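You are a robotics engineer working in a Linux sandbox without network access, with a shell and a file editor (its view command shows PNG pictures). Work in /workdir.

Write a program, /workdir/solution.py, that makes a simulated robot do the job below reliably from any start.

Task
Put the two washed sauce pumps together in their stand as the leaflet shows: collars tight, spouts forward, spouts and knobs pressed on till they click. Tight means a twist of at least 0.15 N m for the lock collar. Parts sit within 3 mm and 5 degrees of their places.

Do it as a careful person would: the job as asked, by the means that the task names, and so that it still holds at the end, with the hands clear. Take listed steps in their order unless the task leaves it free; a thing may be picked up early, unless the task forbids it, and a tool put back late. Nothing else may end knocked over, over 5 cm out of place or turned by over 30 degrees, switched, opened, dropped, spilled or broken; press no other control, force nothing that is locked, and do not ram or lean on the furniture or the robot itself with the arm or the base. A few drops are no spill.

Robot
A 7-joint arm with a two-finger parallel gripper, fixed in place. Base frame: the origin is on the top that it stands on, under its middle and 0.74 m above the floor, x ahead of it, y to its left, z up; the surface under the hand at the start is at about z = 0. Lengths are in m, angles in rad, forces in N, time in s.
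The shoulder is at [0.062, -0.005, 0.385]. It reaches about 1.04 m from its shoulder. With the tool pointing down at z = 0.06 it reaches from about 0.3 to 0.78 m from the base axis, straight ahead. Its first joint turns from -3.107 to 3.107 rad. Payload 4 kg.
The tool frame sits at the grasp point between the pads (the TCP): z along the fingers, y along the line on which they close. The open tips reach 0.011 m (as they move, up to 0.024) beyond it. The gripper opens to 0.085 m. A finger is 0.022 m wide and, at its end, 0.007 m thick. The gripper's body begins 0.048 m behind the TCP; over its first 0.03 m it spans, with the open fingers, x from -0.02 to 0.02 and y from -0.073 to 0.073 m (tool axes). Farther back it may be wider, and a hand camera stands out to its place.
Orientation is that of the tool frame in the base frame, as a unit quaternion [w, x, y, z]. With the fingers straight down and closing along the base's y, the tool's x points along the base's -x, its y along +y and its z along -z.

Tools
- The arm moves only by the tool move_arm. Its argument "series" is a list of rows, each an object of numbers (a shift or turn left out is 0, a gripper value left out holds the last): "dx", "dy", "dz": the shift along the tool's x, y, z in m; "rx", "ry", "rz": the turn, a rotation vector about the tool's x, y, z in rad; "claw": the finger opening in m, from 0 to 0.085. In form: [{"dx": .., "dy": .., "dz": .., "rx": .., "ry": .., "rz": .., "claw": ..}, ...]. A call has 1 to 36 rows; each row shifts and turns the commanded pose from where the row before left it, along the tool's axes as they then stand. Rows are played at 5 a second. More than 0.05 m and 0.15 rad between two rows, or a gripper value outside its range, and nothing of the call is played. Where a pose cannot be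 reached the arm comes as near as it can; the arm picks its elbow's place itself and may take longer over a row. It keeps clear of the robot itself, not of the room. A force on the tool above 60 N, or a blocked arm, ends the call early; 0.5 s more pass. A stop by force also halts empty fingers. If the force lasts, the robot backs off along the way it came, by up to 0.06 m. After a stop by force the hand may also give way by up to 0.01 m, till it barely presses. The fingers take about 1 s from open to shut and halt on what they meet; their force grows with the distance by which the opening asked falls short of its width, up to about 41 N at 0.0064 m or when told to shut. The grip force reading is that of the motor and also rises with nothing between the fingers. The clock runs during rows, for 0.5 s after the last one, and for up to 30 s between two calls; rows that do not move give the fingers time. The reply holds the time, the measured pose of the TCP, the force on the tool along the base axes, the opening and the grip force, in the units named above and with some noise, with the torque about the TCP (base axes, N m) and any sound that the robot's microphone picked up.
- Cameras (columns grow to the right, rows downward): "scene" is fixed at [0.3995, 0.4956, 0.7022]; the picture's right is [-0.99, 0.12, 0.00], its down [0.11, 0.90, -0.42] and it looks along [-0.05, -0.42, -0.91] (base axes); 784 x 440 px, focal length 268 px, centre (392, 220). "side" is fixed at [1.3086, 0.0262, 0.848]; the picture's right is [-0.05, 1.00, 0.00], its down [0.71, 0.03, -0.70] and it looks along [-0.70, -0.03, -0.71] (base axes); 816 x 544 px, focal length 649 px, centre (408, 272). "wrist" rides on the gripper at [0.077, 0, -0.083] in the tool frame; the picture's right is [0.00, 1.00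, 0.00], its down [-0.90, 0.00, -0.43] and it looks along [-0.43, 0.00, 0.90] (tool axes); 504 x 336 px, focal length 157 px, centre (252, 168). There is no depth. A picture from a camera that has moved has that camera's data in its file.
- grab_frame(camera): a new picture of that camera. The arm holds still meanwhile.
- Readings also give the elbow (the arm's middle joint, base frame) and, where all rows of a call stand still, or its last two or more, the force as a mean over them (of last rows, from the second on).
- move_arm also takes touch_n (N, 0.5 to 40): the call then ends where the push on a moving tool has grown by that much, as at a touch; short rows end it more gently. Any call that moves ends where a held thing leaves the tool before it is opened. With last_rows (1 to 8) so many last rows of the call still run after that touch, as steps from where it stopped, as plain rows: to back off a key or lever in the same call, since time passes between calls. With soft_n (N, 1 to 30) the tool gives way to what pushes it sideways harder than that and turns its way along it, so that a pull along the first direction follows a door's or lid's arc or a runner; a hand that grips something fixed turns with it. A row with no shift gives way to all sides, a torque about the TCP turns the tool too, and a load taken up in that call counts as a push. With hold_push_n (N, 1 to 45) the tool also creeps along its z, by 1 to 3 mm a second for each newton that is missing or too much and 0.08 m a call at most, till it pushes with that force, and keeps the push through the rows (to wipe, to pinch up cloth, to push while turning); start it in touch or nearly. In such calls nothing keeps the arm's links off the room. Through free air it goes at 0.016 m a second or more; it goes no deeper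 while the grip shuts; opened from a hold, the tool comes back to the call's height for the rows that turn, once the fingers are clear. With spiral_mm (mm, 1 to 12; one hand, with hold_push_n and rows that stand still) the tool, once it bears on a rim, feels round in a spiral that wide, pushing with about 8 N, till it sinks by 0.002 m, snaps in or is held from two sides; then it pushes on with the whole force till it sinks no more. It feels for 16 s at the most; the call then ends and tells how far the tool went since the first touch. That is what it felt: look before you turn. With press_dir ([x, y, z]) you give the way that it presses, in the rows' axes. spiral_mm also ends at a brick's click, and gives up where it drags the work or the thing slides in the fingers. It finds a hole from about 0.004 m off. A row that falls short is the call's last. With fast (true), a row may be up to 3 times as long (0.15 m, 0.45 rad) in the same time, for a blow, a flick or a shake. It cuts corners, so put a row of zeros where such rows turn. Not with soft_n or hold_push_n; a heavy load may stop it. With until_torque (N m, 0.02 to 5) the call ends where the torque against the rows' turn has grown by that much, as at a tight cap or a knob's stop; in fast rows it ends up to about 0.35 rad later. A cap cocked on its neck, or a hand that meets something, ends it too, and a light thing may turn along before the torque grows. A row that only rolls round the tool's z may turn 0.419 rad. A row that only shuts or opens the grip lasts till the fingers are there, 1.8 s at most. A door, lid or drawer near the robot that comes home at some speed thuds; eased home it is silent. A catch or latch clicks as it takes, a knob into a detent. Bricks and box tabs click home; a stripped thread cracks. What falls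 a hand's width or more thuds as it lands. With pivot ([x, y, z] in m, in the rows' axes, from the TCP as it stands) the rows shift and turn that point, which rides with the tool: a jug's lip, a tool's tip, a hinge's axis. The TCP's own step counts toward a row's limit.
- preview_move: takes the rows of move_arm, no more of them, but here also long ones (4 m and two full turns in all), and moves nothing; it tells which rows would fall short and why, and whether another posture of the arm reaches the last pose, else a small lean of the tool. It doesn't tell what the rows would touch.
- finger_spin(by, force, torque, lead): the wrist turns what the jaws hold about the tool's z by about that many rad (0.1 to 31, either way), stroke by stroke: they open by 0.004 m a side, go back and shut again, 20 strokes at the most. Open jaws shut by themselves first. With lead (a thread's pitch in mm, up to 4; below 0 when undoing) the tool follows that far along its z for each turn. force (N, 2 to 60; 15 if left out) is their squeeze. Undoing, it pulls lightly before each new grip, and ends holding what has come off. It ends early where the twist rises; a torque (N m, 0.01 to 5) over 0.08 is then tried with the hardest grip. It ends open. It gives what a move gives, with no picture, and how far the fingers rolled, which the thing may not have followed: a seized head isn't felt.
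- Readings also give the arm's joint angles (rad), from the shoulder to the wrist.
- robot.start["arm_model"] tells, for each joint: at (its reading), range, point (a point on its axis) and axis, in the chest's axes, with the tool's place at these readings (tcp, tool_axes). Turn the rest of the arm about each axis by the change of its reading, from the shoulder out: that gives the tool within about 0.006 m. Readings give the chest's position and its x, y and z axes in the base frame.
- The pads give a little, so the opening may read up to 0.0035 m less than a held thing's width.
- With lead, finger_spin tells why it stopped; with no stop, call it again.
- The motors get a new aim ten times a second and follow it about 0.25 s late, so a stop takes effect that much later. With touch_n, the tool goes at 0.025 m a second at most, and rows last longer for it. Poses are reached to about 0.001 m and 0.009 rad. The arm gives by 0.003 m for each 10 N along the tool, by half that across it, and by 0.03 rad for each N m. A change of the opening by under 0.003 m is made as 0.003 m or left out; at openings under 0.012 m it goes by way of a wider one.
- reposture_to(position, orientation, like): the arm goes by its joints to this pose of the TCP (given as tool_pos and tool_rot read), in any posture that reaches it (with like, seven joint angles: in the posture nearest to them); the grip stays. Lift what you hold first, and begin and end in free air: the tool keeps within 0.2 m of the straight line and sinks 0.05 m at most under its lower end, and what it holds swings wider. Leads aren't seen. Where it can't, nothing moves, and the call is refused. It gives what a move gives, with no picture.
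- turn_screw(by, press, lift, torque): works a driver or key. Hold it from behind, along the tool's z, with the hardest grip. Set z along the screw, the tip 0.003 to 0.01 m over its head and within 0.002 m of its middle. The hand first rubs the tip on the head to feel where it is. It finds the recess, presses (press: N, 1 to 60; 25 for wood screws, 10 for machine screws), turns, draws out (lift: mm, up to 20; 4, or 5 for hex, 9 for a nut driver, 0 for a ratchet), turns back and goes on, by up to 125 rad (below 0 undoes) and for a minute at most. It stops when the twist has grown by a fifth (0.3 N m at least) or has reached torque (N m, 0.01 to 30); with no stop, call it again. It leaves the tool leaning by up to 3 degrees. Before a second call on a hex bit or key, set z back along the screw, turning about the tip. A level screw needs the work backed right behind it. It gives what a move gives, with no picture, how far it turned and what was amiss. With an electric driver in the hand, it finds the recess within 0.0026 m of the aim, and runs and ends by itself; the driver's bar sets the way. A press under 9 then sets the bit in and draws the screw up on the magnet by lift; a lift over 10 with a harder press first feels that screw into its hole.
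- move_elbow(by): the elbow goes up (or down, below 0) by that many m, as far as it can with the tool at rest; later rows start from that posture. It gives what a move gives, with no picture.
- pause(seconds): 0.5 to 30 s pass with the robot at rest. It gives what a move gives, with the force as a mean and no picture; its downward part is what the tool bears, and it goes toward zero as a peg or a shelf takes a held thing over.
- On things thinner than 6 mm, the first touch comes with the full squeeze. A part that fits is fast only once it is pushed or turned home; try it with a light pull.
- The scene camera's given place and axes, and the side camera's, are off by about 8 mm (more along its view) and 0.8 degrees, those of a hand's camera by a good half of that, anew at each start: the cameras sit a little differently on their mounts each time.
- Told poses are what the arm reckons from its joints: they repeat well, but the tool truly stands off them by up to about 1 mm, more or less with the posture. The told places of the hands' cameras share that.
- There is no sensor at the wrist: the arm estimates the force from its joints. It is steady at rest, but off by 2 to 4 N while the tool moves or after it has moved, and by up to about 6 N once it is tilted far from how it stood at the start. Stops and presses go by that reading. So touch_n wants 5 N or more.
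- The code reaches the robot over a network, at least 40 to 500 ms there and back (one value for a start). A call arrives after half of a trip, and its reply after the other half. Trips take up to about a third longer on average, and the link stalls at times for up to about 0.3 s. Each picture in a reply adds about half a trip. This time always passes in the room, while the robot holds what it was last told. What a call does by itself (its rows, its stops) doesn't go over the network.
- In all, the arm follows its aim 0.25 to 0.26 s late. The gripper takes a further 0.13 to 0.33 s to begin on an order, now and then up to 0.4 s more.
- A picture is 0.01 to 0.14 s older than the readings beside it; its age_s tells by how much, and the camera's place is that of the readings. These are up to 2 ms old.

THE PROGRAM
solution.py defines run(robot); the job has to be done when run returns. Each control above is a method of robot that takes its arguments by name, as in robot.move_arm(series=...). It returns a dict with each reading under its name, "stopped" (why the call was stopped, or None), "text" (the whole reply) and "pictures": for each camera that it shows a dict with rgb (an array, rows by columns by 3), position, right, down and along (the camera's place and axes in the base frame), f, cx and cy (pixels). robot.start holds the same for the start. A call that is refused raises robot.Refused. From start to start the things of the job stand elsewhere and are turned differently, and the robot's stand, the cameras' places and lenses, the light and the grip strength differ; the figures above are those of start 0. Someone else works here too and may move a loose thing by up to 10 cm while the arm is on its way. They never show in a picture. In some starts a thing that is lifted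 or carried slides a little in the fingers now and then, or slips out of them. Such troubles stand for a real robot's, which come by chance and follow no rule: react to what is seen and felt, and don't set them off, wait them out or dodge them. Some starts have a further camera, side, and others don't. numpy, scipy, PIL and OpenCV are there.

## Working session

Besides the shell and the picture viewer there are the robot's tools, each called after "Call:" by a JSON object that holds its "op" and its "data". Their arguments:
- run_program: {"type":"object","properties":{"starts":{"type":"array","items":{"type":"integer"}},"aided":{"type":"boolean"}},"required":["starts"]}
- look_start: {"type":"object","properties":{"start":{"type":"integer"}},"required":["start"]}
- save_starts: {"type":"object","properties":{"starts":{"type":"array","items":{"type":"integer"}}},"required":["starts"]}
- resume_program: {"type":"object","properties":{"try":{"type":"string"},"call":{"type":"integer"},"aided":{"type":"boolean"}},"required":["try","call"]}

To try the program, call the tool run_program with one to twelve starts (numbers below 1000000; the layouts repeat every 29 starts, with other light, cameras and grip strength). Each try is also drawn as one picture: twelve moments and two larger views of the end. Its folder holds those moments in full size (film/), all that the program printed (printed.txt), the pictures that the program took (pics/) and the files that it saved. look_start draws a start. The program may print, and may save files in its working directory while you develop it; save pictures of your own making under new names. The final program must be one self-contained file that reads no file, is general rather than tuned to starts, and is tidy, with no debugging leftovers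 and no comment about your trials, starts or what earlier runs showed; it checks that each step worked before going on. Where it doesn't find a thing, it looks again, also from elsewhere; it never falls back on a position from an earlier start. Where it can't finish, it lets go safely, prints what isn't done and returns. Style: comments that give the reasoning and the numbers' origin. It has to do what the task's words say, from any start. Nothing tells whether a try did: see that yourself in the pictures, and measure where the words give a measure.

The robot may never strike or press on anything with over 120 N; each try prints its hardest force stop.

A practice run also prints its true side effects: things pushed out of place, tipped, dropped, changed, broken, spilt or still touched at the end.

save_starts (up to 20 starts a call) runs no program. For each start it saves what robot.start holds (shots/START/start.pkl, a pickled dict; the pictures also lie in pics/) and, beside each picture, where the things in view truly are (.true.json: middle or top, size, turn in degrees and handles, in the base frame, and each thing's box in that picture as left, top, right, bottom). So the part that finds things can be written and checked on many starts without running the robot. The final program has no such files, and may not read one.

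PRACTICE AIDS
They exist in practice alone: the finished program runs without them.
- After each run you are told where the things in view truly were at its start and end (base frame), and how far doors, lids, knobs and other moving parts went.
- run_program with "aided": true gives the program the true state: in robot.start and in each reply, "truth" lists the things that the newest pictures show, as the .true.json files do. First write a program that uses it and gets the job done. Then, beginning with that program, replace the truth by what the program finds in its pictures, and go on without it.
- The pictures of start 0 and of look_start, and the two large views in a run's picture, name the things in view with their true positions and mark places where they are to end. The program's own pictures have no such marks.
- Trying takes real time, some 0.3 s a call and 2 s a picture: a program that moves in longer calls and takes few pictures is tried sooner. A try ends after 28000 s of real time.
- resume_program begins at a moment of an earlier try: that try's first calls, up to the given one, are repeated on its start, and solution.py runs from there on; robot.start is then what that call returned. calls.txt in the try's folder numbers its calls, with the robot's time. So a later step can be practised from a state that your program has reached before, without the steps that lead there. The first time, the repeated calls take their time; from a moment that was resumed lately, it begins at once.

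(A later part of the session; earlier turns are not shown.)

```bash
cd /workdir && cat src/i_grasp.py dev/t21.py dev/t20.py
```

```text
# ---------------------------------------------------------------------------
# Choosing a grip that suits both where a part lies and where it is to go.
# ---------------------------------------------------------------------------

SPINS = np.arange(24) * 15 * DEG
# The hand comes in and backs off along its axis by this much, and lifts a part by that much:
# enough to draw a cover out of its holder, which is 33 mm deep.
BACK_OFF, LIFT = 55 * MM, 45 * MM
# A part waits this far above its host while the camera looks past it.
HOVER = 35 * MM


@dataclasses.dataclass(eq=False)
class Place:
    """Where a part is to be set down: a pose in the frame of its host."""

    host: Thing
    offset: np.ndarray
    entry: float = 0.0    # from how far above that pose the two can touch
    play: float = 0.0     # the room to each side on the way in; 0 on open ground
    slack: float = 0.0    # how far above that pose the part may be let go
    beyond: float = 4 * MM  # how far the hand aims past it; that is enough to make a touch of 7 N
    guide: Thing = None   # a rod that the part has to be threaded on first
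    firm: bool = False    # whether only the kind's first hold will do
    onward: float = 0.0   # if the part only waits here: the cost of the rest of the way
    goals: tuple = ()     # and the places that it may go on to

    @property
    def T(self):
        return self.host.T @ self.offset

    @property
    def shallow(self):
        return 5 * MM < self.entry < 10 * MM

    def after(self, motion, **changes):
        return dataclasses.replace(self, offset=self.offset @ motion, **changes)


def likenesses(kind):
    """The turns of a part, in its own frame, that change nothing."""
    return [turn(EZ, angle) for angle in SPINS[::24 // (kind.turns or 24)]]


def alike(kind, T):
    """All poses that a part may be taken to have: a ball has no axis, and a ring no top."""
    poses = [T @ like for like in likenesses(kind)]
    if kind is BALL:
        poses += [turned(kind, P, rot(lean * DEG * P[:3, 1])) for P in poses for lean in (-40, -20, 20, 40)]
    if kind is RING and tilt_of(T) > 60 * DEG:
        poses += [turned(kind, P, rot(np.pi * P[:3, 0])) for P in poses]
    return np.array(poses)


def backed(T, by):
    return T @ up(-by)


class Grips:
    """All ways to hold a kind: tool poses in its frame, their holds, and what speaks against each."""

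    def __init__(self, kind):
        self.kind, self.fitting, rows = kind, {}, []
        for hold in kind.holds:
            a, b, width, closing, cost = hold
            axis, length, tip = unit(b - a), norm(b - a), tip_reach(width)
            if closing is None:
                sides = [rot(axis * spin) @ EY for spin in (SPINS if kind.turns else SPINS[:1])]
            else:
                sides = [closing, -closing]
            # What is thin and lies low has to be pinched by a corner of the pads: the steps are finer.
            thin = 5 * MM < width < 25 * MM and kind is not PLUNGER
            asides = (0, -4, 4, -6, 6, -8, 8) if thin else (0, -7, 7)
            depths = np.arange(-3, 13, 1.5) if thin else (-6, -3, 0, 3, 5, 7, 10, 14)
            for pitch, aside, deep in itertools.product(SPINS, asides, depths):
                # The hold's line in the plane of the pads, which are 22 mm wide and 37 mm long.
                middle = np.array([aside * MM, 0, tip - deep * MM])
                line = middle + np.outer(np.linspace(-0.5, 0.5, 21) * length, rot(-pitch * EY) @ -EZ)
                line = line[(np.abs(line[:, 0]) < 11 * MM) & (line[:, 2] < tip) & (line[:, 2] > tip - 37 * MM)]
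                contact = length * len(line) / 21
                if contact < min(5 * MM, 0.99 * length):
                    continue
                margin = min(11 * MM - abs(line[:, 0].mean()), tip - line[:, 2].mean())
                if margin < 2.4 * MM:
                    continue
                against = (cost + 2.5 * max(1 - contact / min(length, 14 * MM), 0)
                           + 2.5 * max(1 - margin / (6 * MM), 0) + 0.03 * abs(aside))
                for y in sides:
                    R = np.array([np.cross(y, -axis), y, -axis]).T @ rot(pitch * EY)
                    rows.append((pose((a + b) / 2 - R @ middle, R), hold, against))
        self.T, self.cost = np.array([row[0] for row in rows]), np.array([row[2] for row in rows])
        self.holds = [row[1] for row in rows]
        self.width = np.array([hold[2] for hold in self.holds])
        self.firm = np.array([hold is kind.holds[0] for hold in self.holds])

    def room(self, k, gap, back=0.0):
        """How far the part is from the hand, opened by gap on each side and backed off."""
        if (k, gap, back) not in self.fitting:
            P = apply(inv(backed(self.T[k], back)), self.kind.points)
            self.fitting[k, gap, back] = hand(round((self.width[k] + 2 * gap) / MM)).distance(P).min()
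        return self.fitting[k, gap, back]


grips_of = functools.lru_cache(maxsize=None)(Grips)


# Balls that lie within the hand (x, y, z, radius): a quick way to rule out most poses.
HAND_CORE = np.array([(0, 0, -139, 47), (0, 0, -258, 58), (0, 0, -67, 23), (0, 46, -67, 23), (0, -46, -67, 23),
                      (85, 0, -95, 16), (60, 29, -150, 20), (60, -29, -150, 20), (-45, 0, -95, 15)]) * MM


def awkwardness(tools, width, rise, obstacles):
    """What speaks against tool poses that have to be reached from that much higher up."""
    lean = 1 + tools[..., 2, 2]
    # The fingers' lowest corner has to stay above the table; at 80 degrees of lean the hand does not.
    low = (tools[..., 2, 3] + tools[..., 2, 2] * tip_reach(width) - np.abs(tools[..., 2, 0]) * 11 * MM
           - np.abs(tools[..., 2, 1]) * (width / 2 + 10 * MM))
    low -= ground_under(tools[..., :3, 3] + tools[..., :3, 2] * tip_reach(width)[:, None], obstacles.things)
    cost = np.where((low < MM) | (lean > 0.85), np.inf, 6 * lean)
    there = tools[np.isfinite(cost)]
    raised, back = there.copy(), there.copy()
    raised[:, 2, 3] += rise
    back[:, :3, 3] -= BACK_OFF * there[:, :3, 2]
    cost[np.isfinite(cost)] += np.max([strain(T) for T in (there, raised, back)], 0)
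    for *centre, radius in HAND_CORE:
        P = tools[np.isfinite(cost)][:, :3] @ (*centre, 1)
        hit = (P[:, 2] < radius) | np.isfinite(obstacles.tree.query(P, distance_upper_bound=radius)[0])
        cost[np.isfinite(cost)] += np.where(hit, np.inf, 0)
    return cost


def place_costs(grips, place, obstacles, usable=True):
    """What speaks against each grip at a place."""
    usable = usable & (grips.firm | (not place.firm))
    cost = np.full(len(grips.T), np.inf)
    cost[usable] = place.onward + awkwardness(shifted(place.T, EZ * place.slack) @ grips.T[usable],
                                              grips.width[usable], place.entry + HOVER, obstacles)
    return cost


def free_gap(grips, k, tool, obstacles, gaps, rise=0.0):
    """The widest of these gaps beside a part with which the hand is free at a pose and on its
    way to or from there; None if there is none."""
    width = grips.width[k]

    def free(T, opening, needed):
        return obstacles.hand_room(T, opening, enough=needed + MM) >= needed

    if not all(free(shifted(tool, EZ * h), width, 1.2 * MM) for h in np.arange(0, rise + MM, 15 * MM)):
        return None
    for gap in gaps:
        gap = min(gap, (0.085 - width) / 2)
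        if free(tool, width + gap, 1.2 * MM) and all(
                free(backed(tool, back), width + 2 * gap, (1.2 + 50 * back) * MM)
                and grips.room(k, gap, back) > min(gap - MM, 2 * MM) for back in np.arange(4) * BACK_OFF / 3):
            return gap
    return None


PICK_GAPS, RELEASE_GAPS = (11 * MM, 7 * MM, 4 * MM), (6 * MM, 3 * MM)


@dataclasses.dataclass
class Plan:
    """One grip that takes a part from where it lies to a place."""

    cost: float
    hold: tuple
    part: np.ndarray    # the pose that the part is taken to have
    tool: np.ndarray    # the tool's pose on it
    opening: float      # of the fingers, as they come in
    release: float      # and as they leave
    wish: Place         # the place as it was asked for
    place: Place        # the same, turned as suits the grip


def plans(room, thing, wishes, lift=LIFT, start=None, along=None):
    """Ways to lift a thing and bring it to any of these places in one grip, the easiest first.
    start is a pose to reckon from instead of its present one, along a thing that goes with it."""
    kind, grips, obstacles = thing.kind, grips_of(thing.kind), room.obstacles(thing, along)
    parts = alike(kind, thing.T if start is None else start)
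    places = [wish.after(like) for wish in wishes for like in likenesses(kind)]
    if not places:
        return
    picks = parts[:, None] @ grips.T
    pick_cost = awkwardness(picks, grips.width, lift, obstacles)
    pick_cost += 0.1 * (3 - np.sum(picks[..., :3, :3] * room.arm.T[:3, :3], (-1, -2)))
    place_cost = np.array([place_costs(grips, place, obstacles, np.isfinite(pick_cost.min(0))) for place in places])
    for place, cost in zip(places, place_cost):
        # The camera should see the host, with no tall neighbour in between.
        if place.play:
            mouth = apply(place.T, EZ * (place.entry + 2 * MM))
            eyes = (place.T @ grips.T[np.isfinite(cost)])[:, :3] @ (*LENS, 1) + EZ * (place.entry + HOVER)
            for other in room.others(thing, place.host, place.guide):
                if other.mounted and norm(other.middle - mouth) < 0.15:
                    back = inv(other.T)
                    cost[np.isfinite(cost)] += 1.5 * other.kind.hides(apply(back, eyes), apply(back, mouth), 0)
    pick_order, place_order = pick_cost.argsort(0), place_cost.argsort(0)
    near_pick = obstacles.around(parts[0, :3, 3], 0.52)

    @functools.lru_cache(maxsize=None)
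    def pick_gap(k, i):
        return free_gap(grips, k, picks[i, k], near_pick, PICK_GAPS, lift)

    @functools.lru_cache(maxsize=None)
    def release_gap(k, j):
        tool = shifted(places[j].T, EZ * places[j].slack) @ grips.T[k]
        return free_gap(grips, k, tool, obstacles, RELEASE_GAPS, places[j].entry + HOVER)

    def enter(k, a, b):
        if a < len(parts) and b < len(places):
            cost = grips.cost[k] + pick_cost[pick_order[a, k], k] + place_cost[place_order[b, k], k]
            if np.isfinite(cost):
                heapq.heappush(queue, (cost, k, a, b, False))

    # The costly checks are made only for the most promising grip at a time.
    queue = []
    for k in range(len(grips.T)):
        enter(k, 0, 0)
    for _ in range(12000):
        if not queue:
            return
        cost, k, a, b, checked = heapq.heappop(queue)
        i, j = pick_order[a, k], place_order[b, k]
        if checked:
            openings = grips.width[k] + 2 * np.array([pick_gap(k, i), release_gap(k, j)])
            over = shifted(places[j].T, EZ * (places[j].entry + HOVER)) @ grips.T[k]
            if not lift or route(to_chart(shifted(picks[i, k], EZ * lift)), over, obstacles, grips.width[k],
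                                 (kind, inv(grips.T[k]))):
                yield Plan(cost, grips.holds[k], parts[i], picks[i, k], *openings,
                           wishes[j * len(wishes) // len(places)], places[j])
            enter(k, a + 1, b)
        elif grips.room(k, 0.6 * MM) < 0:
            continue
        elif pick_gap(k, i) is None:
            enter(k, a + 1, b)
        elif release_gap(k, j) is None:
            enter(k, a, b + 1)
        else:
            narrow = max(PICK_GAPS[0] - pick_gap(k, i), 0) + max(RELEASE_GAPS[0] - release_gap(k, j), 0)
            heapq.heappush(queue, (cost + 0.2 * narrow / MM, k, a, b, True))


# Setting a part down and taking it anew costs as much as a rather awkward grip.
REGRIP = 5


def leading_to(room, thing, rests, goals):
    """Those of the rests from which one grip seems to take a thing to any of the goals, each
    with the cost of that."""
    kind, grips, obstacles = thing.kind, grips_of(thing.kind), room.obstacles(thing)
    ahead = np.min([place_costs(grips, goal.after(like), obstacles) + grips.cost
                    for goal in goals for like in likenesses(kind)], 0, initial=np.inf)
    usable = np.isfinite(ahead)
    for rest in rests if usable.any() else ():
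        tools = alike(kind, rest.T)[:, None] @ grips.T[usable]
        cost = awkwardness(tools, grips.width[usable], LIFT, obstacles) + ahead[usable]
        if np.isfinite(cost).any():
            yield dataclasses.replace(rest, onward=rest.onward + REGRIP + cost.min(), goals=goals)


def sure_plans(room, thing, places):
    """A few plans for each of the places, but for a rest only if the way on is really free."""
    places = list(places)
    for _ in range(14):
        some = list(itertools.islice(plans(room, thing, places), 3))
        if not some:
            return
        wish = some[0].wish
        places.remove(wish)
        if not wish.goals or next(plans(room, thing, wish.goals, start=wish.T), None):
            yield from (plan for plan in some if plan.wish is wish)


def open_places(room, thing, down):
    """The two roomiest spots on the mats where a thing may be set down for a new grip."""
    kind, others = thing.kind, room.others(thing)
    points = np.vstack([apply(t.T, t.kind.points) for t in others])
    points = points[points[:, 2] > MAT_TOP + 2 * MM, :2]
    spots = []
    for mat in (t for t in others if t.kind in MAT_PLACES):
        for x, y in itertools.product(np.arange(-4, 6) * 0.02, np.arange(-3, 4) * 0.02):
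            clear = norm(points - apply(mat.T, (x, y, 0))[:2]).min()
            spots.append((clear, mat, flat(x, y)))
    spots = [max((s for s in spots if s[1].kind is mat), key=lambda s: s[0]) for mat in MAT_PLACES]
    rest = resting(kind, np.array(down, float), MAT_TOP)
    wide = norm(apply(rest, kind.points)[:, :2]).max()
    headings = SPINS[:1] if kind.turns == 0 and abs(down[2]) > 0.99 else SPINS[::2]
    return [Place(mat, at @ turn(EZ, heading) @ rest, slack=2 * MM * (kind.radius < 30 * MM))
            for clear, mat, at in spots if clear > wide + 8 * MM for heading in headings]


def peg_places(room):
    """A spout can't stand; it waits on one of the mat's pegs, which are 13 mm high."""
    mat = room.of(PARTS_MAT)[0]
    return [Place(mat, flat(x * MM, y * MM, MAT_TOP, heading), 13 * MM, 0.9 * MM, 2.5 * MM)
            for x, y in SPOUT_PEGS for heading in SPINS]


def vacant(room, thing, places):
    """Those of the places where the thing would be clear of all but its host."""
    return [place for place in places
            if all(overlap(Thing(thing.kind, place.T), other) < -3 * MM
                   for other in room.others(thing, place.host) if not (other.kind is VALVE and other.mounted))]


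def all_rests(room, thing):
    """Everywhere that a thing can wait, in any way that it can lie."""
    rests = [rest for down in thing.kind.rests + thing.kind.falls for rest in open_places(room, thing, down)]
    return rests + (vacant(room, thing, peg_places(room)) if thing.kind is SPOUT else [])
from t8 import *
import sol
def setup(st):
    room=fake(st); stand=room.things[0]
    room.things+=[Thing(SURROUNDINGS,stand.T),Thing(BLUE_MAT,stand.T@flat(-0.178,-0.539))]
    for t in list(room.things):
        if t.kind in KIT: square_up(t)
    pumps=[Pump(room,stand,-0.0488,RED_KNOB),Pump(room,stand,0.0488,YELLOW_KNOB)]
    return room,stand,pumps
def upto(room,pumps,last,n=1):
    for kind0 in (JAR,COVER,BALL,PLUNGER,COLLAR,RING,None,VALVE,SPOUT):
        for i,pump in enumerate(pumps):
            kind=kind0 or pump.knob; place=pump.place(kind)
            thing=min(room.loose(kind),key=lambda t:norm(t.middle-place.T[:3,3]))
            if kind is last and i==n: return pump,thing,place
            thing.T=place.T; pump.accept(thing,place.offset if kind is not BALL else flat(-0.017,0,0.004))
def culprit(room,T,w,load,left=None):
    r=[(Obstacles([t]).hand_room(T,w,load),t.kind.name) for t in room.others(left)]
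    return '%.0f %s'%(min(r)[0]*1000,min(r)[1])
if __name__=='__main__':
  for st,kind in ((0,BALL),(12,COVER),(23,BALL)):
    room,stand,pumps=setup(st); pump,thing,place=upto(room,pumps,kind)
    p=next(pump.ways(thing,place)); print(st,desc(p,kind),np.round(apply(inv(stand.T),thing.middle)*100),np.round(thing.middle*100),'base',np.round(apply(inv(stand.T),np.zeros(3))*100))
    room.held,room.in_hand=thing,inv(p.tool)@p.part; room.arm.width=p.hold[2]
    goal=aiming_pose(room,p.place); a,b=to_chart(shifted(p.tool,EZ*LIFT)),to_chart(goal); print(np.round(a,2),np.round(b,2))
    print('rise',[culprit(room,from_chart(a+np.r_[0,0,h,0,0,0]),p.hold[2],room.load()) for h in np.arange(0,0.4,0.03)])
    for h in (a[2],0.15,0.25,0.35,0.45): print('over %.2f'%h,[culprit(room,from_chart(np.r_[q[:2],h,q[3:]]),p.hold[2],room.load()) for q in np.linspace(a,b,10)])
from t8 import *
import sol
# routes with loads on cached scenes, with the neighbours as obstacles
for st in map(int,sys.argv[1:]):
    room=fake(st); stand=room.things[0]
    room.things+=[Thing(SURROUNDINGS,stand.T),Thing(BLUE_MAT,stand.T@flat(-0.178,-0.539))]
    for t in list(room.things):
        if t.kind in KIT: square_up(t)
        if t.kind is VALVE and any(o.kind is VALVE and norm(o.middle-t.middle)<0.013 for o in room.things[:room.things.index(t)]): room.things.remove(t)
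        if t.kind is COLLAR and t.T[2,2]<0: t.T=turned(COLLAR,t.T,rot(np.pi*EX))
    pumps=[Pump(room,stand,-0.0488,RED_KNOB),Pump(room,stand,0.0488,YELLOW_KNOB)]; T0=time.time(); out=[]
    def carry(thing,p):
        room.held,room.in_hand=thing,inv(p.tool)@p.part; room.arm.width=p.hold[2]
        t0=time.time(); goal=aiming_pose(room,p.place); w=route(to_chart(shifted(p.tool,EZ*LIFT)),goal,room.obstacles(),p.hold[2],room.load()); room.held=None
        if w is None: return ' NOWAY'
        z=[apply(T@room.in_hand,thing.kind.points)[:,2].min() for T in w]; bad=sum(not np.isfinite(strain(T)) for T in w)
        return ' n%d %s%s'%(len(w),[int(100*z[int(k)]) for k in np.linspace(0,len(z)-1,6)],' BAD%d'%bad if bad else '')
    def fake_move(room,thing,rests):
        p=next(sure_plans(room,thing,rests),None)
        out.append('  aside %s %s'%(thing.kind.name,p and (p.place.host.kind.name,int(tilt_of(p.place.T)/DEG),desc(p,thing.kind),carry(thing,p))))
        if p: thing.T=p.place.T
        return bool(p)
    sol.move_aside=fake_move; clear_round_stand(room,pumps)
    for kind0 in (JAR,COVER,BALL,PLUNGER,COLLAR,RING,None,VALVE,SPOUT):
        for pump in pumps:
            kind=kind0 or pump.knob; place=pump.place(kind)
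            if not room.loose(kind): out.append('no '+kind.name); continue
            thing=min(room.loose(kind),key=lambda t:norm(t.middle-place.T[:3,3])); t0=time.time(); where=np.round(apply(inv(stand.T),thing.middle)[:2]*100).astype(int)
            o=' %s %s t%d'%(kind.name,where,tilt_of(thing.T)/DEG)
            for n in range(5):
                p=next(pump.ways(thing,place),None)
                if p is None:
                    o+=' NONE'
                    try: make_room(room,thing); continue
                    except Trouble: n=9; break
                o+=' -> %s %s'%(p.place.host.kind.name[:3]+'%d'%(tilt_of(p.place.T)/DEG+.5) if p.place.onward else '',desc(p,kind))+carry(thing,p); thing.T=p.place.T
                if not p.place.onward: break
            if n or p.cost>6 or 'NOWAY' in o or 'BAD' in o or st==7: out.append(o+' %.0fs'%(time.time()-t0))
            thing.T=place.T; pump.accept(thing,place.offset if kind is not BALL else flat(-0.017,0,0.004))
    print(st,'%.0fs'%(time.time()-T0),'\n   '.join(out),flush=True)
```

```bash
cd /workdir && cat src/j_handle.py
```

```text
# ---------------------------------------------------------------------------
# Finding a part again, taking it and setting it down.
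# ---------------------------------------------------------------------------

def look_twice(room, point, distance, target=None):
    """Two near pictures from different directions, which tell heights too."""
    views = [room.look_at(point, distance, target=target)]
    with contextlib.suppress(Trouble):
        views.append(room.look_at(point, distance, unlike=views, target=target))
    return views


def find_near(room, kind, point, views, reach, left_out=None, hints=()):
    """A thing of that kind within reach of a point, on the table or on a pump's plate, or None."""
    frame = room.of(STAND)[0].T
    centre = apply(inv(frame), point)[:2]
    sweep = Sweep(views, frame, centre - reach, centre + reach, 2 * MM)
    hints = [left_out.T] if left_out else hints
    grounds = [MAT_TOP / 2]
    if kind.radius < 60 * MM and any(t.mounted and norm(t.middle - point) < 0.2 for t in room.of(COVER)):
        grounds.insert(0 if point[2] > 0.1 and left_out else 1, PLATE_TOP)
    # Unless one may have fallen, the usual ways to rest are tried first.
    for fallen, ground in itertools.product((False, True)[kind in room.lost:], grounds):
        for thing in find_parts(sweep, room.others(left_out), {kind: 1}, fallen, ground, hints):
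            return thing
    return None


def inspect(room, thing):
    """Measure a loose thing from near by. Someone may have moved it, or one of its neighbours,
    by up to 0.1 m; it is then found again or given up as lost."""
    for _ in range(3):
        point = thing.middle
        views = look_twice(room, point, 0.15 + 0.9 * thing.kind.radius, thing)
        seen = find_near(room, thing.kind, point, views, 0.025, thing)
        seen = seen or find_near(room, thing.kind, point, views, 0.14, thing)
        if seen is None:
            room.lose(thing)
            raise Trouble(f'the {thing.kind.name} is no longer where it was')
        thing.T, thing.level, thing.views = seen.T, seen.level, views
        for other in room.others(thing):
            if other.kind in KIT and not other.mounted and norm(other.middle - point) < 0.22:
                edges, share = support(other, views, room.others())
                if share > 0.7 and edges < 0.15:
                    other.T = (find_near(room, other.kind, other.middle, views, 0.14, other) or other).T
        if norm(thing.middle - point) < 0.04:
            return


def hunt(room, kind, hints):
    """Look for a missing part: round the place where one was lost, then over the whole bench.
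    hints are poses that it may have dropped into."""
    count = len(room.of(kind))
    if kind in room.lost:
        point = room.lost[kind] * (1, 1, 0)
        views = []
        for wish in (EZ, EZ + 0.7 * EY, EZ - 0.7 * EY, EZ + 0.7 * EX):
            with contextlib.suppress(Trouble):
                views.append(room.look_at(point, 0.3, room.of(STAND)[0].T[:3, :3] @ wish, views))
        thing = views and find_near(room, kind, point, views, 0.22, hints=hints)
        if thing:
            room.things.append(thing)
            return
    for distance in (0.3, 0.39):
        frame = room.of(STAND)[0].T
        search_bench(room, frame, look_over(room, frame, distance), True)
        if len(room.of(kind)) > count:
            return
    raise Missing(f'no {kind.name} was found')


def reach_for(room, choices):
    """Go to just before the first of these plans' grips that the arm can get to."""
    for plan in itertools.islice(choices, 12):
        way = room.way_to(backed(plan.tool, BACK_OFF), plan.opening)
        if way and room.arm.can_follow(way + [plan.tool, shifted(plan.tool, EZ * LIFT)]):
            room.arm.follow(way, plan.opening)
            return plan
    return None


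def close_on(room, tool, width):
    """Go the last stretch to a grip, wary of a touch, and shut the fingers on that width."""
    arm = room.arm
    # The force reading wanders by 4 N in motion, so 11 N is a sure touch.
    touched = arm.feel(tool, 11)
    if not touched:
        arm.settle(tool)
        opening = arm.width
        arm.jaws(0)
        if abs(arm.width - width) < 3.5 * MM and arm.width > MM:
            return
        arm.jaws(opening)
    arm.follow([backed(tool, BACK_OFF)], stride=0.02)
    raise Trouble('the hand met something on its way in' if touched else 'the fingers missed the part')


def take(room, thing, plan):
    """From just before the grip: check the part once more, grip it and lift it."""
    arm, others = room.arm, room.others(thing)
    view = room.snap()
    thing.T = plan.part
    fit(thing, thing.views + [view] * 2, others, spread(2, 0.1, 0.1, 3) if thing.level else spread(2, 1, 2, 3))
    edges, share = support(thing, [view], others)
    if (share > 0.4 and edges < 0.18) or gap(thing.T, plan.part)[0] > 6 * MM:
        raise Trouble(f'the {thing.kind.name} was moved')
    close_on(room, thing.T @ inv(plan.part) @ plan.tool, plan.hold[2])
    room.held, room.hold, room.origin, arm.clicked = thing, plan.hold, arm.T, False
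    room.in_hand = between_pads(inv(arm.T) @ thing.T, plan.hold)
    arm.follow([shifted(arm.T, EZ * LIFT)], stride=0.02)


def between_pads(T, hold):
    """A part's pose in the tool frame, once the pads have drawn its hold into their middle plane."""
    a, b = apply(T, hold[:2])
    middle, way = (a + b) / 2, unit(b - a)
    return pose(middle * (1, 0, 1), between(way, unit(way * (1, 0, 1)))) @ pose(-middle) @ T


def measure_in_hand(room, view):
    """The part can only have slid along the pads and turned between them."""
    kind, others, axes = room.held.kind, room.others(), view.tool[:3, :3]
    # A small part hardly shows its lean, and has no weight to speak of that would swing it.
    swing = (3 if kind.radius > 35 * MM else 0.5) * DEG
    doubt = np.array([1.2 * MM, 0.3 * MM, 0.5 * MM, 0.5 * DEG, swing, 0.5 * DEG])
    if room.hold[3] is None and kind.turns:
        # Held by a round section, it may also have turned about that.
        doubt[3:] = np.maximum(doubt[3:], 5 * DEG * np.abs(room.in_hand[:3, 2]))
    start, grip = view.held.T, view.tool @ up(tip_reach(room.hold[2]) - 8 * MM)
    fits = []
    for slide, angle in itertools.product((0, 4 * MM, 9 * MM), (0, 9 * DEG, -9 * DEG)):
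        view.held.T = shifted(grip @ turn(EY, angle) @ inv(grip) @ start, -EZ * slide)
        loose = (2.5 if slide else 1, 1, 4 if slide else 1, 1, 4 * DEG / swing if angle else 1, 1)
        fit(view.held, [view], others, doubt * loose, COARSE, axes)
        # A looser fit always looks a little better; a slide, and more so a swing, has to be plain.
        fits.append((support(view.held, [view], others)[0] - 0.05 * bool(slide) - 0.1 * bool(angle), view.held.T))
    room.in_hand = between_pads(inv(view.tool) @ max(fits, key=lambda fit: fit[0])[1], room.hold)
    view.held.T = room.held.T = view.tool @ room.in_hand


def aiming_pose(room, place):
    """The tool's pose over a place; a little aside, if the camera then sees the mouth past the part."""
    over = shifted(place.T, EZ * (place.entry + HOVER)) @ inv(room.in_hand)
    mouth = apply(place.T, [(x * MM, y * MM, place.entry) for x in (-9, 9) for y in (-9, 9)])
    obstacles, away = room.obstacles(), unit(over[:3, 0] * (-1, -1, 0))
    for aside in (0, 10, 20, 30) if place.play else ():
        T = shifted(over, away * aside * MM)
        back = inv(T @ room.in_hand)
        if (not room.held.kind.hides(apply(back, mouth), apply(back @ T, LENS)).any()
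                and np.isfinite(strain(T)) and obstacles.hand_room(T, room.arm.width, room.load()) > 8 * MM):
            return T
    return over


def take_aim(room, place):
    """From above a place, measure the part and its host in one picture, so that the errors of
    camera and arm cancel. Gives the tool's poses where the two first meet and at the end."""
    view = room.snap()
    measure_in_hand(room, view)
    goal = place.T
    if place.play:
        host = Thing(place.host.kind, place.host.T)
        fit(host, [view], room.others(place.host), spread(1.2, 0.4, 0.1, 0.7))
        goal = host.T @ place.offset
    mouth = shifted(goal, EZ * place.entry)
    if place.guide:
        rod = Thing(place.guide.kind, goal @ inv(place.T) @ place.guide.T)
        fit(rod, [view], room.others(place.guide), spread(0.5, 0.1, 0.4, 1))
        mouth[:2, 3] = apply(rod.T, EZ * rod.kind.points[:, 2].max())[:2]
    return mouth @ inv(room.in_hand), goal @ inv(room.in_hand)


# After a touch the hand gives way by up to 2 mm; the lowest rim stands 8 mm above its seat.
SEATED = 4.2 * MM


def work_in(room, place, mouth, seat):
    """Lower the part to its seat. Where it stands on a rim, feel round for the way in: first
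    along the camera's line of sight, where the aim is least sure. Gives how far it is still up."""
    arm = room.arm

    def on_line(height, aside):
        T = blend(seat, mouth, np.clip((height - seat[2, 3]) / max(place.entry, MM), 0, 1))
        T[2, 3] = height
        return shifted(T, aside)

    def sink(height, aside):
        arm.settle(on_line(height, aside))
        arm.feel(on_line(seat[2, 3] - place.beyond, aside), 7)
        return arm.T[2, 3]

    if place.shallow:
        # Touch the rim on purpose first. No error in height can then pass for being in.
        aside = unit(mouth[:3, 1] * (1, 1, 0)) * 3.5 * MM
        arm.follow([on_line(mouth[2, 3] + 7 * MM, aside)], stride=0.02)
        error = sink(mouth[2, 3] + 7 * MM, aside) - mouth[2, 3]
        if error > -4.5 * MM:
            mouth, seat = shifted(mouth, EZ * error), shifted(seat, EZ * error)
        arm.follow([on_line(mouth[2, 3] + 3 * MM, aside)])
    else:
        arm.follow([shifted(mouth, EZ * 3 * MM)], stride=0.02)
    sight = unit((arm.T[:3, :3] @ -LENS) * (1, 1, 0))
    pattern = [rot(angle * DEG * EZ) @ sight * ring * 1.2 * place.play for ring, angle in (
        (1, 0), (1, 180), (1, 90), (1, 270), (1.5, 45), (1.5, 225), (1.5, 135), (1.5, 315), (2, 0), (2, 180))]
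    centre, steps = np.zeros(3), list(pattern)
    height = sink(mouth[2, 3] + 3 * MM, centre)
    while place.play and height > seat[2, 3] + SEATED and steps:
        aside = centre + steps.pop(0)
        arm.play([shifted(arm.T, EZ * 2.5 * MM)])
        reached = sink(height + 2.5 * MM, aside)
        if reached < height - SEATED:
            centre, height, steps = aside, reached, list(pattern)
    return arm.T[2, 3] - seat[2, 3]


def let_go(room, opening):
    arm = room.arm
    thing, room.held = room.held, None
    thing.T = arm.T @ room.in_hand
    arm.jaws(opening)
    arm.follow([backed(arm.T, BACK_OFF)], stride=0.02)


def set_down(room, place, opening, forces=()):
    """Carry the held part to a place and set it down there; push it home with these forces."""
    arm, kind = room.arm, room.held.kind
    for _ in range(3):
        room.travel(aiming_pose(room, place))
        mouth, seat = take_aim(room, place)
        if gap(arm.T, mouth)[1] > 2 * DEG:
            # The part hangs askew. Set it straight, and measure again from there.
            arm.follow([aiming_pose(room, place)])
            mouth, seat = take_aim(room, place)
        if abs(arm.width - room.hold[2]) > 4 * MM:
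            raise Slipped('the fingers no longer hold the part')
        if norm((arm.T - mouth)[:2, 3]) > 6 * MM:
            arm.follow([shifted(mouth, EZ * (HOVER - 10 * MM))], stride=0.02)
        short = work_in(room, place, mouth, seat)
        # A part that is well on its rod can't fall off, and finds the rest of the way when let go.
        if short < SEATED or not place.play or (place.guide and short < place.entry - 35 * MM):
            if forces:
                arm.press(forces)
            let_go(room, opening)
            return
        arm.follow([shifted(arm.T, EZ * (place.entry + HOVER - short))], stride=0.02)
    raise Trouble(f'the {kind.name} would not go in')


def put_aside(room):
    """Free the hand safely: set the part back where it was taken."""
    arm = room.arm
    # It may be part way into a bore or onto a rod, and has to come straight up out of that.
    for _ in range(4):
        if room.obstacles().hand_room(arm.T, arm.width, room.load()) < 10 * MM and arm.T[2, 3] < 0.3:
            arm.follow([shifted(arm.T, EZ * 0.03)], stride=0.02)
    room.travel(shifted(room.origin, EZ * LIFT))
    arm.feel(shifted(room.origin, -EZ * 2 * MM), 7)
    let_go(room, min(room.hold[2] + 12 * MM, 0.085))


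def move_aside(room, thing, rests):
    """Lay a loose thing on one of these rests; whether there was a grip for that."""
    inspect(room, thing)
    plan = reach_for(room, sure_plans(room, thing, rests))
    if plan:
        take(room, thing, plan)
        set_down(room, plan.place, plan.release)
    return bool(plan)


def make_room(room, thing):
    """Move away the loose neighbour that is most in the way of the hand: near, and tall."""
    near = [t for t in room.others(thing) if t.kind in KIT and not t.mounted and distance_between(t, thing) < 0.12]
    for other in sorted(near, key=lambda t: distance_between(t, thing) - t.middle[2] / 2):
        rests = []
        for rest in all_rests(room, other):
            apart = distance_between(Thing(other.kind, rest.T), thing)
            if apart > distance_between(other, thing) + 0.02:
                rests.append(dataclasses.replace(rest, onward=60 * max(0.12 - apart, 0)))
        if move_aside(room, other, rests):
            return
    raise Trouble(f'no grip on the {thing.kind.name} was found')
```

```bash
cd /workdir && cat src/k_job.py
```

```text
# ---------------------------------------------------------------------------
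# The job, in the leaflet's order.
# ---------------------------------------------------------------------------

NECK, NIPPLE = -17, 32
# How each part sits, in mm in the frame of the cover: x, the height of its foot, from how far
# above that it can touch what is there already, its play to each side, and from how far up it
# finds its seat by itself.
FITTINGS = {
    JAR: (0, -18, 39, 2.5, 0),
    COVER: (0, 0, 90, 1.5, 0),
    # No finger fits into the bore: the ball is let go in its mouth, and runs down to its seat.
    BALL: (NECK, 108, 2, 3.0, 0),
    PLUNGER: (NECK, 28, 82, 0.8, 0),
    COLLAR: (NECK, 101, 64, 1.2, 0),
    RING: (NECK, 115, 50, 0.8, 2.5),
    RED_KNOB: (NECK, 157, 8, 0.8, 0),
    YELLOW_KNOB: (NECK, 157, 8, 0.8, 0),
    VALVE: (NIPPLE, 94, 8.7, 1.0, 0),
    SPOUT: (NIPPLE, 95, 21, 0.8, 0),
}
ON_THE_ROD = (COLLAR, RING, RED_KNOB, YELLOW_KNOB)
# The collar goes down by this much on its thread, whose pitch is 2.5 mm.
THREAD = 4 * MM
# Push fits take up to 45 N. The robot stops by itself at 60 N.
PUSHES = (32, 45, 52)
# What is pushed home while it is still held. A valve is only snug, and doesn't click.
PUSHED_HOME = {SPOUT: PUSHES, VALVE: (18,)}


class Pump:
    """One bay of the stand, and the parts that are mounted in it."""

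    def __init__(self, room, stand, y, knob):
        self.room, self.stand, self.knob = room, stand, knob
        self.bay = flat(0, y, 8 * MM)
        self.parts, self.offsets = {}, {}

    def place(self, kind):
        x, z, entry, play, slack = np.array(FITTINGS[kind]) * MM
        if kind is JAR:
            return Place(self.stand, self.bay, entry, play)
        if kind is COVER:
            jar = self.parts[JAR]
            forward = np.pi * (jar.T[:3, 0] @ self.stand.T[:3, 0] < 0)
            return Place(jar, flat(0, 0, -FITTINGS[JAR][1] * MM, forward), entry, play)
        return Place(self.parts[COVER], flat(x, 0, z), entry, play, slack, 4 * MM * (kind is not BALL),
                     self.parts[PLUNGER] if kind in ON_THE_ROD else None, kind is SPOUT)

    def measure(self):
        """Look at the pump after it was touched, which may have shifted it in its bay."""
        room = self.room
        views = [room.snap()]
        point = apply(self.stand.T @ self.bay, EZ * 0.12)
        with contextlib.suppress(Trouble):
            views.append(room.look_at(point, 0.19, self.stand.T[:3, :3] @ (EZ + 0.5 * EX), views,
                                      self.parts.get(COVER)))
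        if COVER in self.parts:
            fit(self.parts[COVER], views, room.others(), spread(3, 0.5, 0.2, 3), COARSE)
        for kind, offset in self.offsets.items():
            self.parts[kind].T = self.parts[COVER].T @ offset
        if PLUNGER in self.parts:
            fit(self.parts[PLUNGER], views, room.others(), spread(0.4, 0.3, 0.7, 1))
        return views

    def accept(self, thing, offset=None):
        """Count a part as mounted; from now on it goes with the cover."""
        offset = self.seat_of(thing) if offset is None else offset
        thing.mounted, self.parts[thing.kind] = True, thing
        if thing.kind is COVER:
            self.offsets[JAR] = inv(offset)
        elif thing.kind is not JAR:
            self.offsets[thing.kind] = offset
            thing.T = self.parts[COVER].T @ offset

    def seat_of(self, thing):
        """Where a mounted thing sits in its host's frame; a spout may still point aside."""
        place = self.place(thing.kind)
        return place.offset @ turn(EZ, yaw_of(inv(place.T) @ thing.T) * (thing.kind is SPOUT))

    def sits(self, thing):
        """Whether a thing's pose is that of its place. Small parts show their lean poorly, but
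        can't lean much without standing high."""
        kind, T = thing.kind, self.place(thing.kind).host.T @ self.seat_of(thing)
        askew = min(gap(T @ like, thing.T)[1] for like in likenesses(kind)) if kind.turns else tilt_of(thing.T)
        allowed = 8 * DEG if kind is SPOUT else max(4 * DEG, 4 * MM / kind.radius)
        return norm(thing.middle - apply(T, kind.middle)) < 5 * MM and askew < allowed

    def lost_within(self, kind, radius):
        """Whether a part of that kind went missing so near over its place."""
        room = self.room
        return (kind in missing_parts(room) and kind in room.lost
                and norm((room.lost[kind] - self.place(kind).T[:3, 3])[:2]) < radius)

    def choose(self, kind):
        """The loose part to take next. One that went missing is looked for first, lest it be in the way."""
        room, place = self.room, self.place(kind)
        if kind in missing_parts(room):
            try:
                hunt(room, kind, [place.T])
            except Trouble:
                if not room.loose(kind) or self.lost_within(kind, 0.05):
                    raise
        return min(room.loose(kind), key=lambda t: t.failures + norm(t.middle - place.T[:3, 3])
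                   - 9 * (distance_between(t, place.host) < 5 * MM))

    def bring(self, kind):
        """Take a loose part of that kind to its place; by way of a rest if no one grip does it."""
        room, place, thing = self.room, self.place(kind), self.choose(kind)
        thing.failures += 1
        for _ in range(5):
            inspect(room, thing)
            if self.sits(thing):
                return thing
            plan = reach_for(room, self.ways(thing, place))
            if plan is None:
                make_room(room, thing)
                continue
            take(room, thing, plan)
            set_down(room, plan.place, plan.release, PUSHED_HOME.get(kind, ()) if plan.wish is place else ())
            if plan.wish is place:
                return thing
            thing.failures = 0
        raise Trouble(f'the {kind.name} could not be brought to its place')

    def ways(self, thing, place):
        """Plans that take a thing to its place, or to a rest on the way there; the easiest first."""
        room, kind = self.room, thing.kind
        yield from itertools.islice(itertools.takewhile(lambda plan: plan.cost < REGRIP + 2,
                                                        plans(room, thing, [place])), 4)
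        if kind is SPOUT:
            # It may also go onto its nipple turned aside, where there is room for any grip.
            aside = [place.after(turn(EZ, angle * DEG), firm=False, beyond=0) for angle in range(-75, 76, 15)]
            ready = vacant(room, thing, peg_places(room) + aside)
        else:
            ready = open_places(room, thing, UPRIGHT)
        ready = list(leading_to(room, thing, ready, [place]))
        # Where the hand can't get at it the right way, it first has to be laid down another way.
        lying = [rest for rest in all_rests(room, thing) if tilt_of(rest.T) > DEG]
        yield from sure_plans(room, thing, [place, *ready, *leading_to(room, thing, lying, ready)])

    def mount(self, kind):
        """Put a part in its place, and see that it is there."""
        room = self.room
        if kind is BALL:
            # One that slipped right over the bore has most likely fallen in.
            return self.check_ball(None if self.lost_within(BALL, 10 * MM) else self.bring(BALL))
        thing = self.bring(kind)
        views, others = self.measure(), room.others(thing)
        thing.T, thing.views = swivelled(kind, thing.T, views, others), views
        fit(thing, views, others, spread(2, 3, 2, 3), COARSE)
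        if not (room.arm.clicked and kind in (SPOUT, self.knob)):
            if belief(thing, views, others) < 0.25:
                room.lose(thing)
                raise Trouble(f'the {kind.name} is not seen in its place')
            if not self.sits(thing):
                raise Trouble(f'the {kind.name} does not sit right')
        self.accept(thing)

    def check_ball(self, ball):
        """The bore is too dark to see into. The ball is in if it isn't seen anywhere round the pump."""
        room, point = self.room, self.place(BALL).T[:3, 3]
        room.things = room.others(ball)
        room.lost.pop(BALL, None)
        views = self.measure()
        stray = find_near(room, BALL, point, views, 0.16)
        room.things.append(stray or Thing(BALL, np.eye(4)))
        if stray:
            raise Trouble('the ball missed the bore')
        self.accept(room.things[-1], flat(NECK * MM, 0, 6 * MM))

    def come_over(self, height, opening):
        """Go to just above an upright pose on the pump's axis, with the fingers' tips at that
        height in the cover's frame; gives the pose."""
        room = self.room
        point = apply(self.parts[COVER].T, (NECK * MM, 0, height))
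        tools = [pose(point, rot(spin * EZ) @ DOWN) for spin in SPINS]
        start = room.arm.chart()
        for tool in sorted(tools, key=lambda T: strain(T) + 0.3 * travel_cost(start, T))[:8]:
            way = room.way_to(backed(tool, BACK_OFF), opening)
            if way and room.arm.can_follow(way + [tool]):
                room.arm.follow(way, opening)
                return tool
        raise Trouble('the hand could not get over the pump')

    def collar_height(self, views):
        """How far the collar stands above where it is tight."""
        collar, cover = self.parts[COLLAR], self.parts[COVER]
        fit(collar, views, self.room.others(), spread(0.5, 3, 0.5, 1), COARSE)
        return (inv(cover.T) @ collar.T)[2, 3] - FITTINGS[COLLAR][1] * MM + THREAD

    def tighten(self):
        """Screw the collar down with twice the twist that counts as tight."""
        room, arm, width = self.room, self.room.arm, COLLAR.holds[0][2]
        # The tips stay 5 mm above the collar's foot, and so clear of the nipple as they go round.
        tool = self.come_over(self.offsets[COLLAR][2, 3] + 5 * MM + tip_reach(width), width + 16 * MM)
        close_on(room, tool, width)
        for _ in range(2):
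            tight = arm.spin(by=15, force=20, torque=0.35, lead=2.5)
            if arm.stop:
                break
        arm.jaws(width + 20 * MM)
        left_at = arm.T
        arm.follow([backed(arm.T, BACK_OFF + 0.01)], stride=0.02)
        high = self.collar_height(self.measure())
        self.offsets[COLLAR] = flat(NECK * MM, 0, FITTINGS[COLLAR][1] * MM - THREAD + max(high, 0) * (high > 2 * MM))
        if tight and high > 2 * MM:
            # It has jammed before its seat: back it off by a turn, to start the thread anew.
            close_on(room, self.come_over((inv(self.parts[COVER].T) @ left_at)[2, 3], width + 16 * MM), width)
            arm.spin(by=-6, force=30, lead=-2.5)
            arm.jaws(width + 16 * MM)
            arm.follow([backed(arm.T, BACK_OFF + 0.01)], stride=0.02)
        if not tight or high > 2 * MM:
            raise Trouble('the collar is not tight on its seat')

    def centre(self):
        """Screwing and pressing drag the pump about in its bay. Slide it back to the middle."""
        room, arm, cover = self.room, self.room.arm, self.parts[COVER]
        home = Place(self.stand, self.bay @ up(-FITTINGS[JAR][1] * MM))
        for _ in range(2):
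            goal = shifted(home.T, EZ * (cover.T[2, 3] - home.T[2, 3]))
            if norm((goal - cover.T)[:2, 3]) < 1.5 * MM and abs(wrap(yaw_of(goal) - yaw_of(cover.T))) < 2 * DEG:
                return
            stay = [Place(cover, np.eye(4), -HOVER, firm=True)]
            plan = reach_for(room, plans(room, cover, stay, 0, along=self.parts[JAR]))
            if plan is None:
                return
            close_on(room, plan.tool, plan.hold[2])
            motion = flat(*goal[:3, 3], yaw_of(goal)) @ inv(flat(*cover.T[:3, 3], yaw_of(cover.T)))
            target = motion @ plan.tool
            # The jar lags by its play under the cover: go a little beyond, and come back.
            beyond = shifted(target, unit((goal - cover.T)[:3, 3]) * 0.7 * MM)
            arm.play([blend(arm.T, beyond, 0.5), beyond, beyond, target])
            arm.settle(target)
            arm.jaws(plan.opening)
            arm.follow([backed(arm.T, BACK_OFF)], stride=0.02)
            cover.T = goal
            self.measure()

    def press_knob(self):
        """The knob takes more force than the pads hold by friction, so the shut tips push it."""
        arm = self.room.arm
        if not arm.clicked:
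            top = self.offsets[self.knob][2, 3] + self.knob.points[:, 2].max()
            tool = self.come_over(top + tip_reach(0), 0.0)
            arm.follow([backed(tool, 8 * MM)], stride=0.02)
            arm.settle(backed(tool, 5 * MM))
            if arm.feel(backed(tool, -6 * MM), 7):
                arm.press(PUSHES)
            arm.follow([backed(tool, BACK_OFF)], stride=0.02)
        if not arm.clicked:
            raise Trouble('the knob did not click')

    def finish_spout(self):
        """Unless the spout went on forward and clicked: take it by its tube, turn it and push."""
        room, arm, spout = self.room, self.room.arm, self.parts[SPOUT]
        place = dataclasses.replace(self.place(SPOUT), entry=-HOVER, play=0)

        def swing(plan):
            axis, angle = pose(place.T[:3, 3]), yaw_of(inv(spout.T) @ place.T)
            return [axis @ turn(EZ, a) @ inv(axis) @ plan.tool for a in np.linspace(0, angle, 10)]

        def free(plan):
            obstacles = room.obstacles(spout)
            return all(np.isfinite(strain(T)) and obstacles.hand_room(T, plan.hold[2]) > MM for T in swing(plan))

        def done():
            return arm.clicked and abs(yaw_of(self.offsets[SPOUT])) < 3.5 * DEG

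        if done():
            return
        plan = reach_for(room, filter(free, itertools.islice(plans(room, spout, [place], 0), 40)))
        if plan is None:
            raise Trouble('no grip on the spout was found')
        try:
            close_on(room, plan.tool, plan.hold[2])
            arm.follow(swing(plan))
            arm.settle(swing(plan)[-1])
            arm.press(PUSHES)
        finally:
            arm.jaws(plan.release)
            arm.follow([backed(arm.T, BACK_OFF)], stride=0.02)
            views = self.measure()
            spout.T = swivelled(SPOUT, spout.T, views, room.others(spout))
            self.accept(spout)
        if not done():
            raise Trouble('the spout is not forward and clicked on')

    def steps(self):
        """The leaflet's pictures 2 to 10, each as named steps."""
        def mounting(kind):
            return f'{kind.name} in place', functools.partial(self.mount, kind)

        return [[mounting(JAR)], [mounting(COVER)], [mounting(BALL)], [mounting(PLUNGER)],
                [mounting(COLLAR), ('collar tight', self.tighten), ('centred', self.centre)],
                [mounting(RING)], [mounting(self.knob), ('knob pressed on', self.press_knob)],
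                [mounting(VALVE)], [mounting(SPOUT), ('spout forward and pressed on', self.finish_spout)],
                [('centred at the end', self.centre)]]


def clear_round_stand(room, pumps):
    """Once the pumps stand, the hand may not get at a small part right beside them. Such a part
    is laid on a mat while the stand is still empty."""
    stand = pumps[0].stand
    for thing in room.others():
        if thing.kind in KIT and thing.kind not in (JAR, COVER) and distance_between(thing, stand) < 0.05:
            ghosts = [Thing(kind, stand.T @ pump.bay @ flat(x * MM, 0, (z - FITTINGS[JAR][1]) * MM))
                      for pump in pumps for kind, (x, z, *_) in FITTINGS.items() if kind is not SPOUT]
            room.things += ghosts
            later = next(plans(room, thing, all_rests(room, thing)), None)
            del room.things[-len(ghosts):]
            if later is None or later.cost > 3:
                move_aside(room, thing, all_rests(room, thing))


def recover(room, trouble):
    """Leave the hand empty, and out from between things."""
    arm = room.arm
    if room.held and not isinstance(trouble, Slipped):
        try:
            put_aside(room)
        except Trouble as more:
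            trouble = more
    if room.held and not isinstance(trouble, Slipped):
        # No way back: lower it to whatever is beneath.
        with contextlib.suppress(Trouble):
            arm.feel(shifted(arm.T, -EZ * arm.T[2, 3]), 7)
    if room.held:
        thing, room.held = room.held, None
        thing.T = arm.T @ room.in_hand
        room.lose(thing)
    if arm.shut:
        with contextlib.suppress(Trouble):
            arm.jaws(min(max(arm.width + 10 * MM, 0.02), 0.085))
    with contextlib.suppress(Trouble):
        for _ in range(4):
            if room.obstacles().hand_room(arm.T, arm.width) < 10 * MM:
                arm.follow([backed(arm.T, 0.03)], stride=0.02)


def persevere(room, action, tries):
    """Carry out a step, and after trouble start it anew. Gives the last trouble if it never worked."""
    while True:
        try:
            action()
            return None
        except Trouble as trouble:
            recover(room, trouble)
            # A search of the whole bench is thorough; two in vain are enough.
            tries -= 4 if isinstance(trouble, Missing) else 1
            if tries <= 0:
                return trouble
            print(f'Trying again, as {trouble}.')


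def assemble(room, pumps):
    """Do each picture of the leaflet for both pumps. Gives what is left undone."""
    persevere(room, functools.partial(clear_round_stand, room, pumps), 3)
    steps = [(pump, *step) for picture in zip(*(pump.steps() for pump in pumps))
             for pump, some in zip(pumps, picture) for step in some]
    for number, (_, _, action) in enumerate(steps):
        trouble = persevere(room, action, 7)
        if trouble:
            return [f'{name} ({pump.knob.name} pump)' for pump, name, _ in steps[number:]], trouble
    return [], None


def run(robot):
    room = Room(robot)
    undone, trouble = ['all steps'], persevere(room, functools.partial(survey, room), 3)
    if trouble is None:
        stand = room.of(STAND)[0]
        undone, trouble = assemble(room, [Pump(room, stand, room.ketchup, RED_KNOB),
                                          Pump(room, stand, -room.ketchup, YELLOW_KNOB)])
    # Leave the hand open, and higher than anything on the bench.
    with contextlib.suppress(Trouble):
        here = room.arm.chart()
        room.arm.follow(chart_line(here, at_height(here, max(here[2], 0.36))))
        room.arm.jaws(0.085)
    if undone:
        print(f'Stopped, as {trouble}. Not done: {", ".join(undone)}.')
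    else:
        print('Both pumps are assembled.')
```

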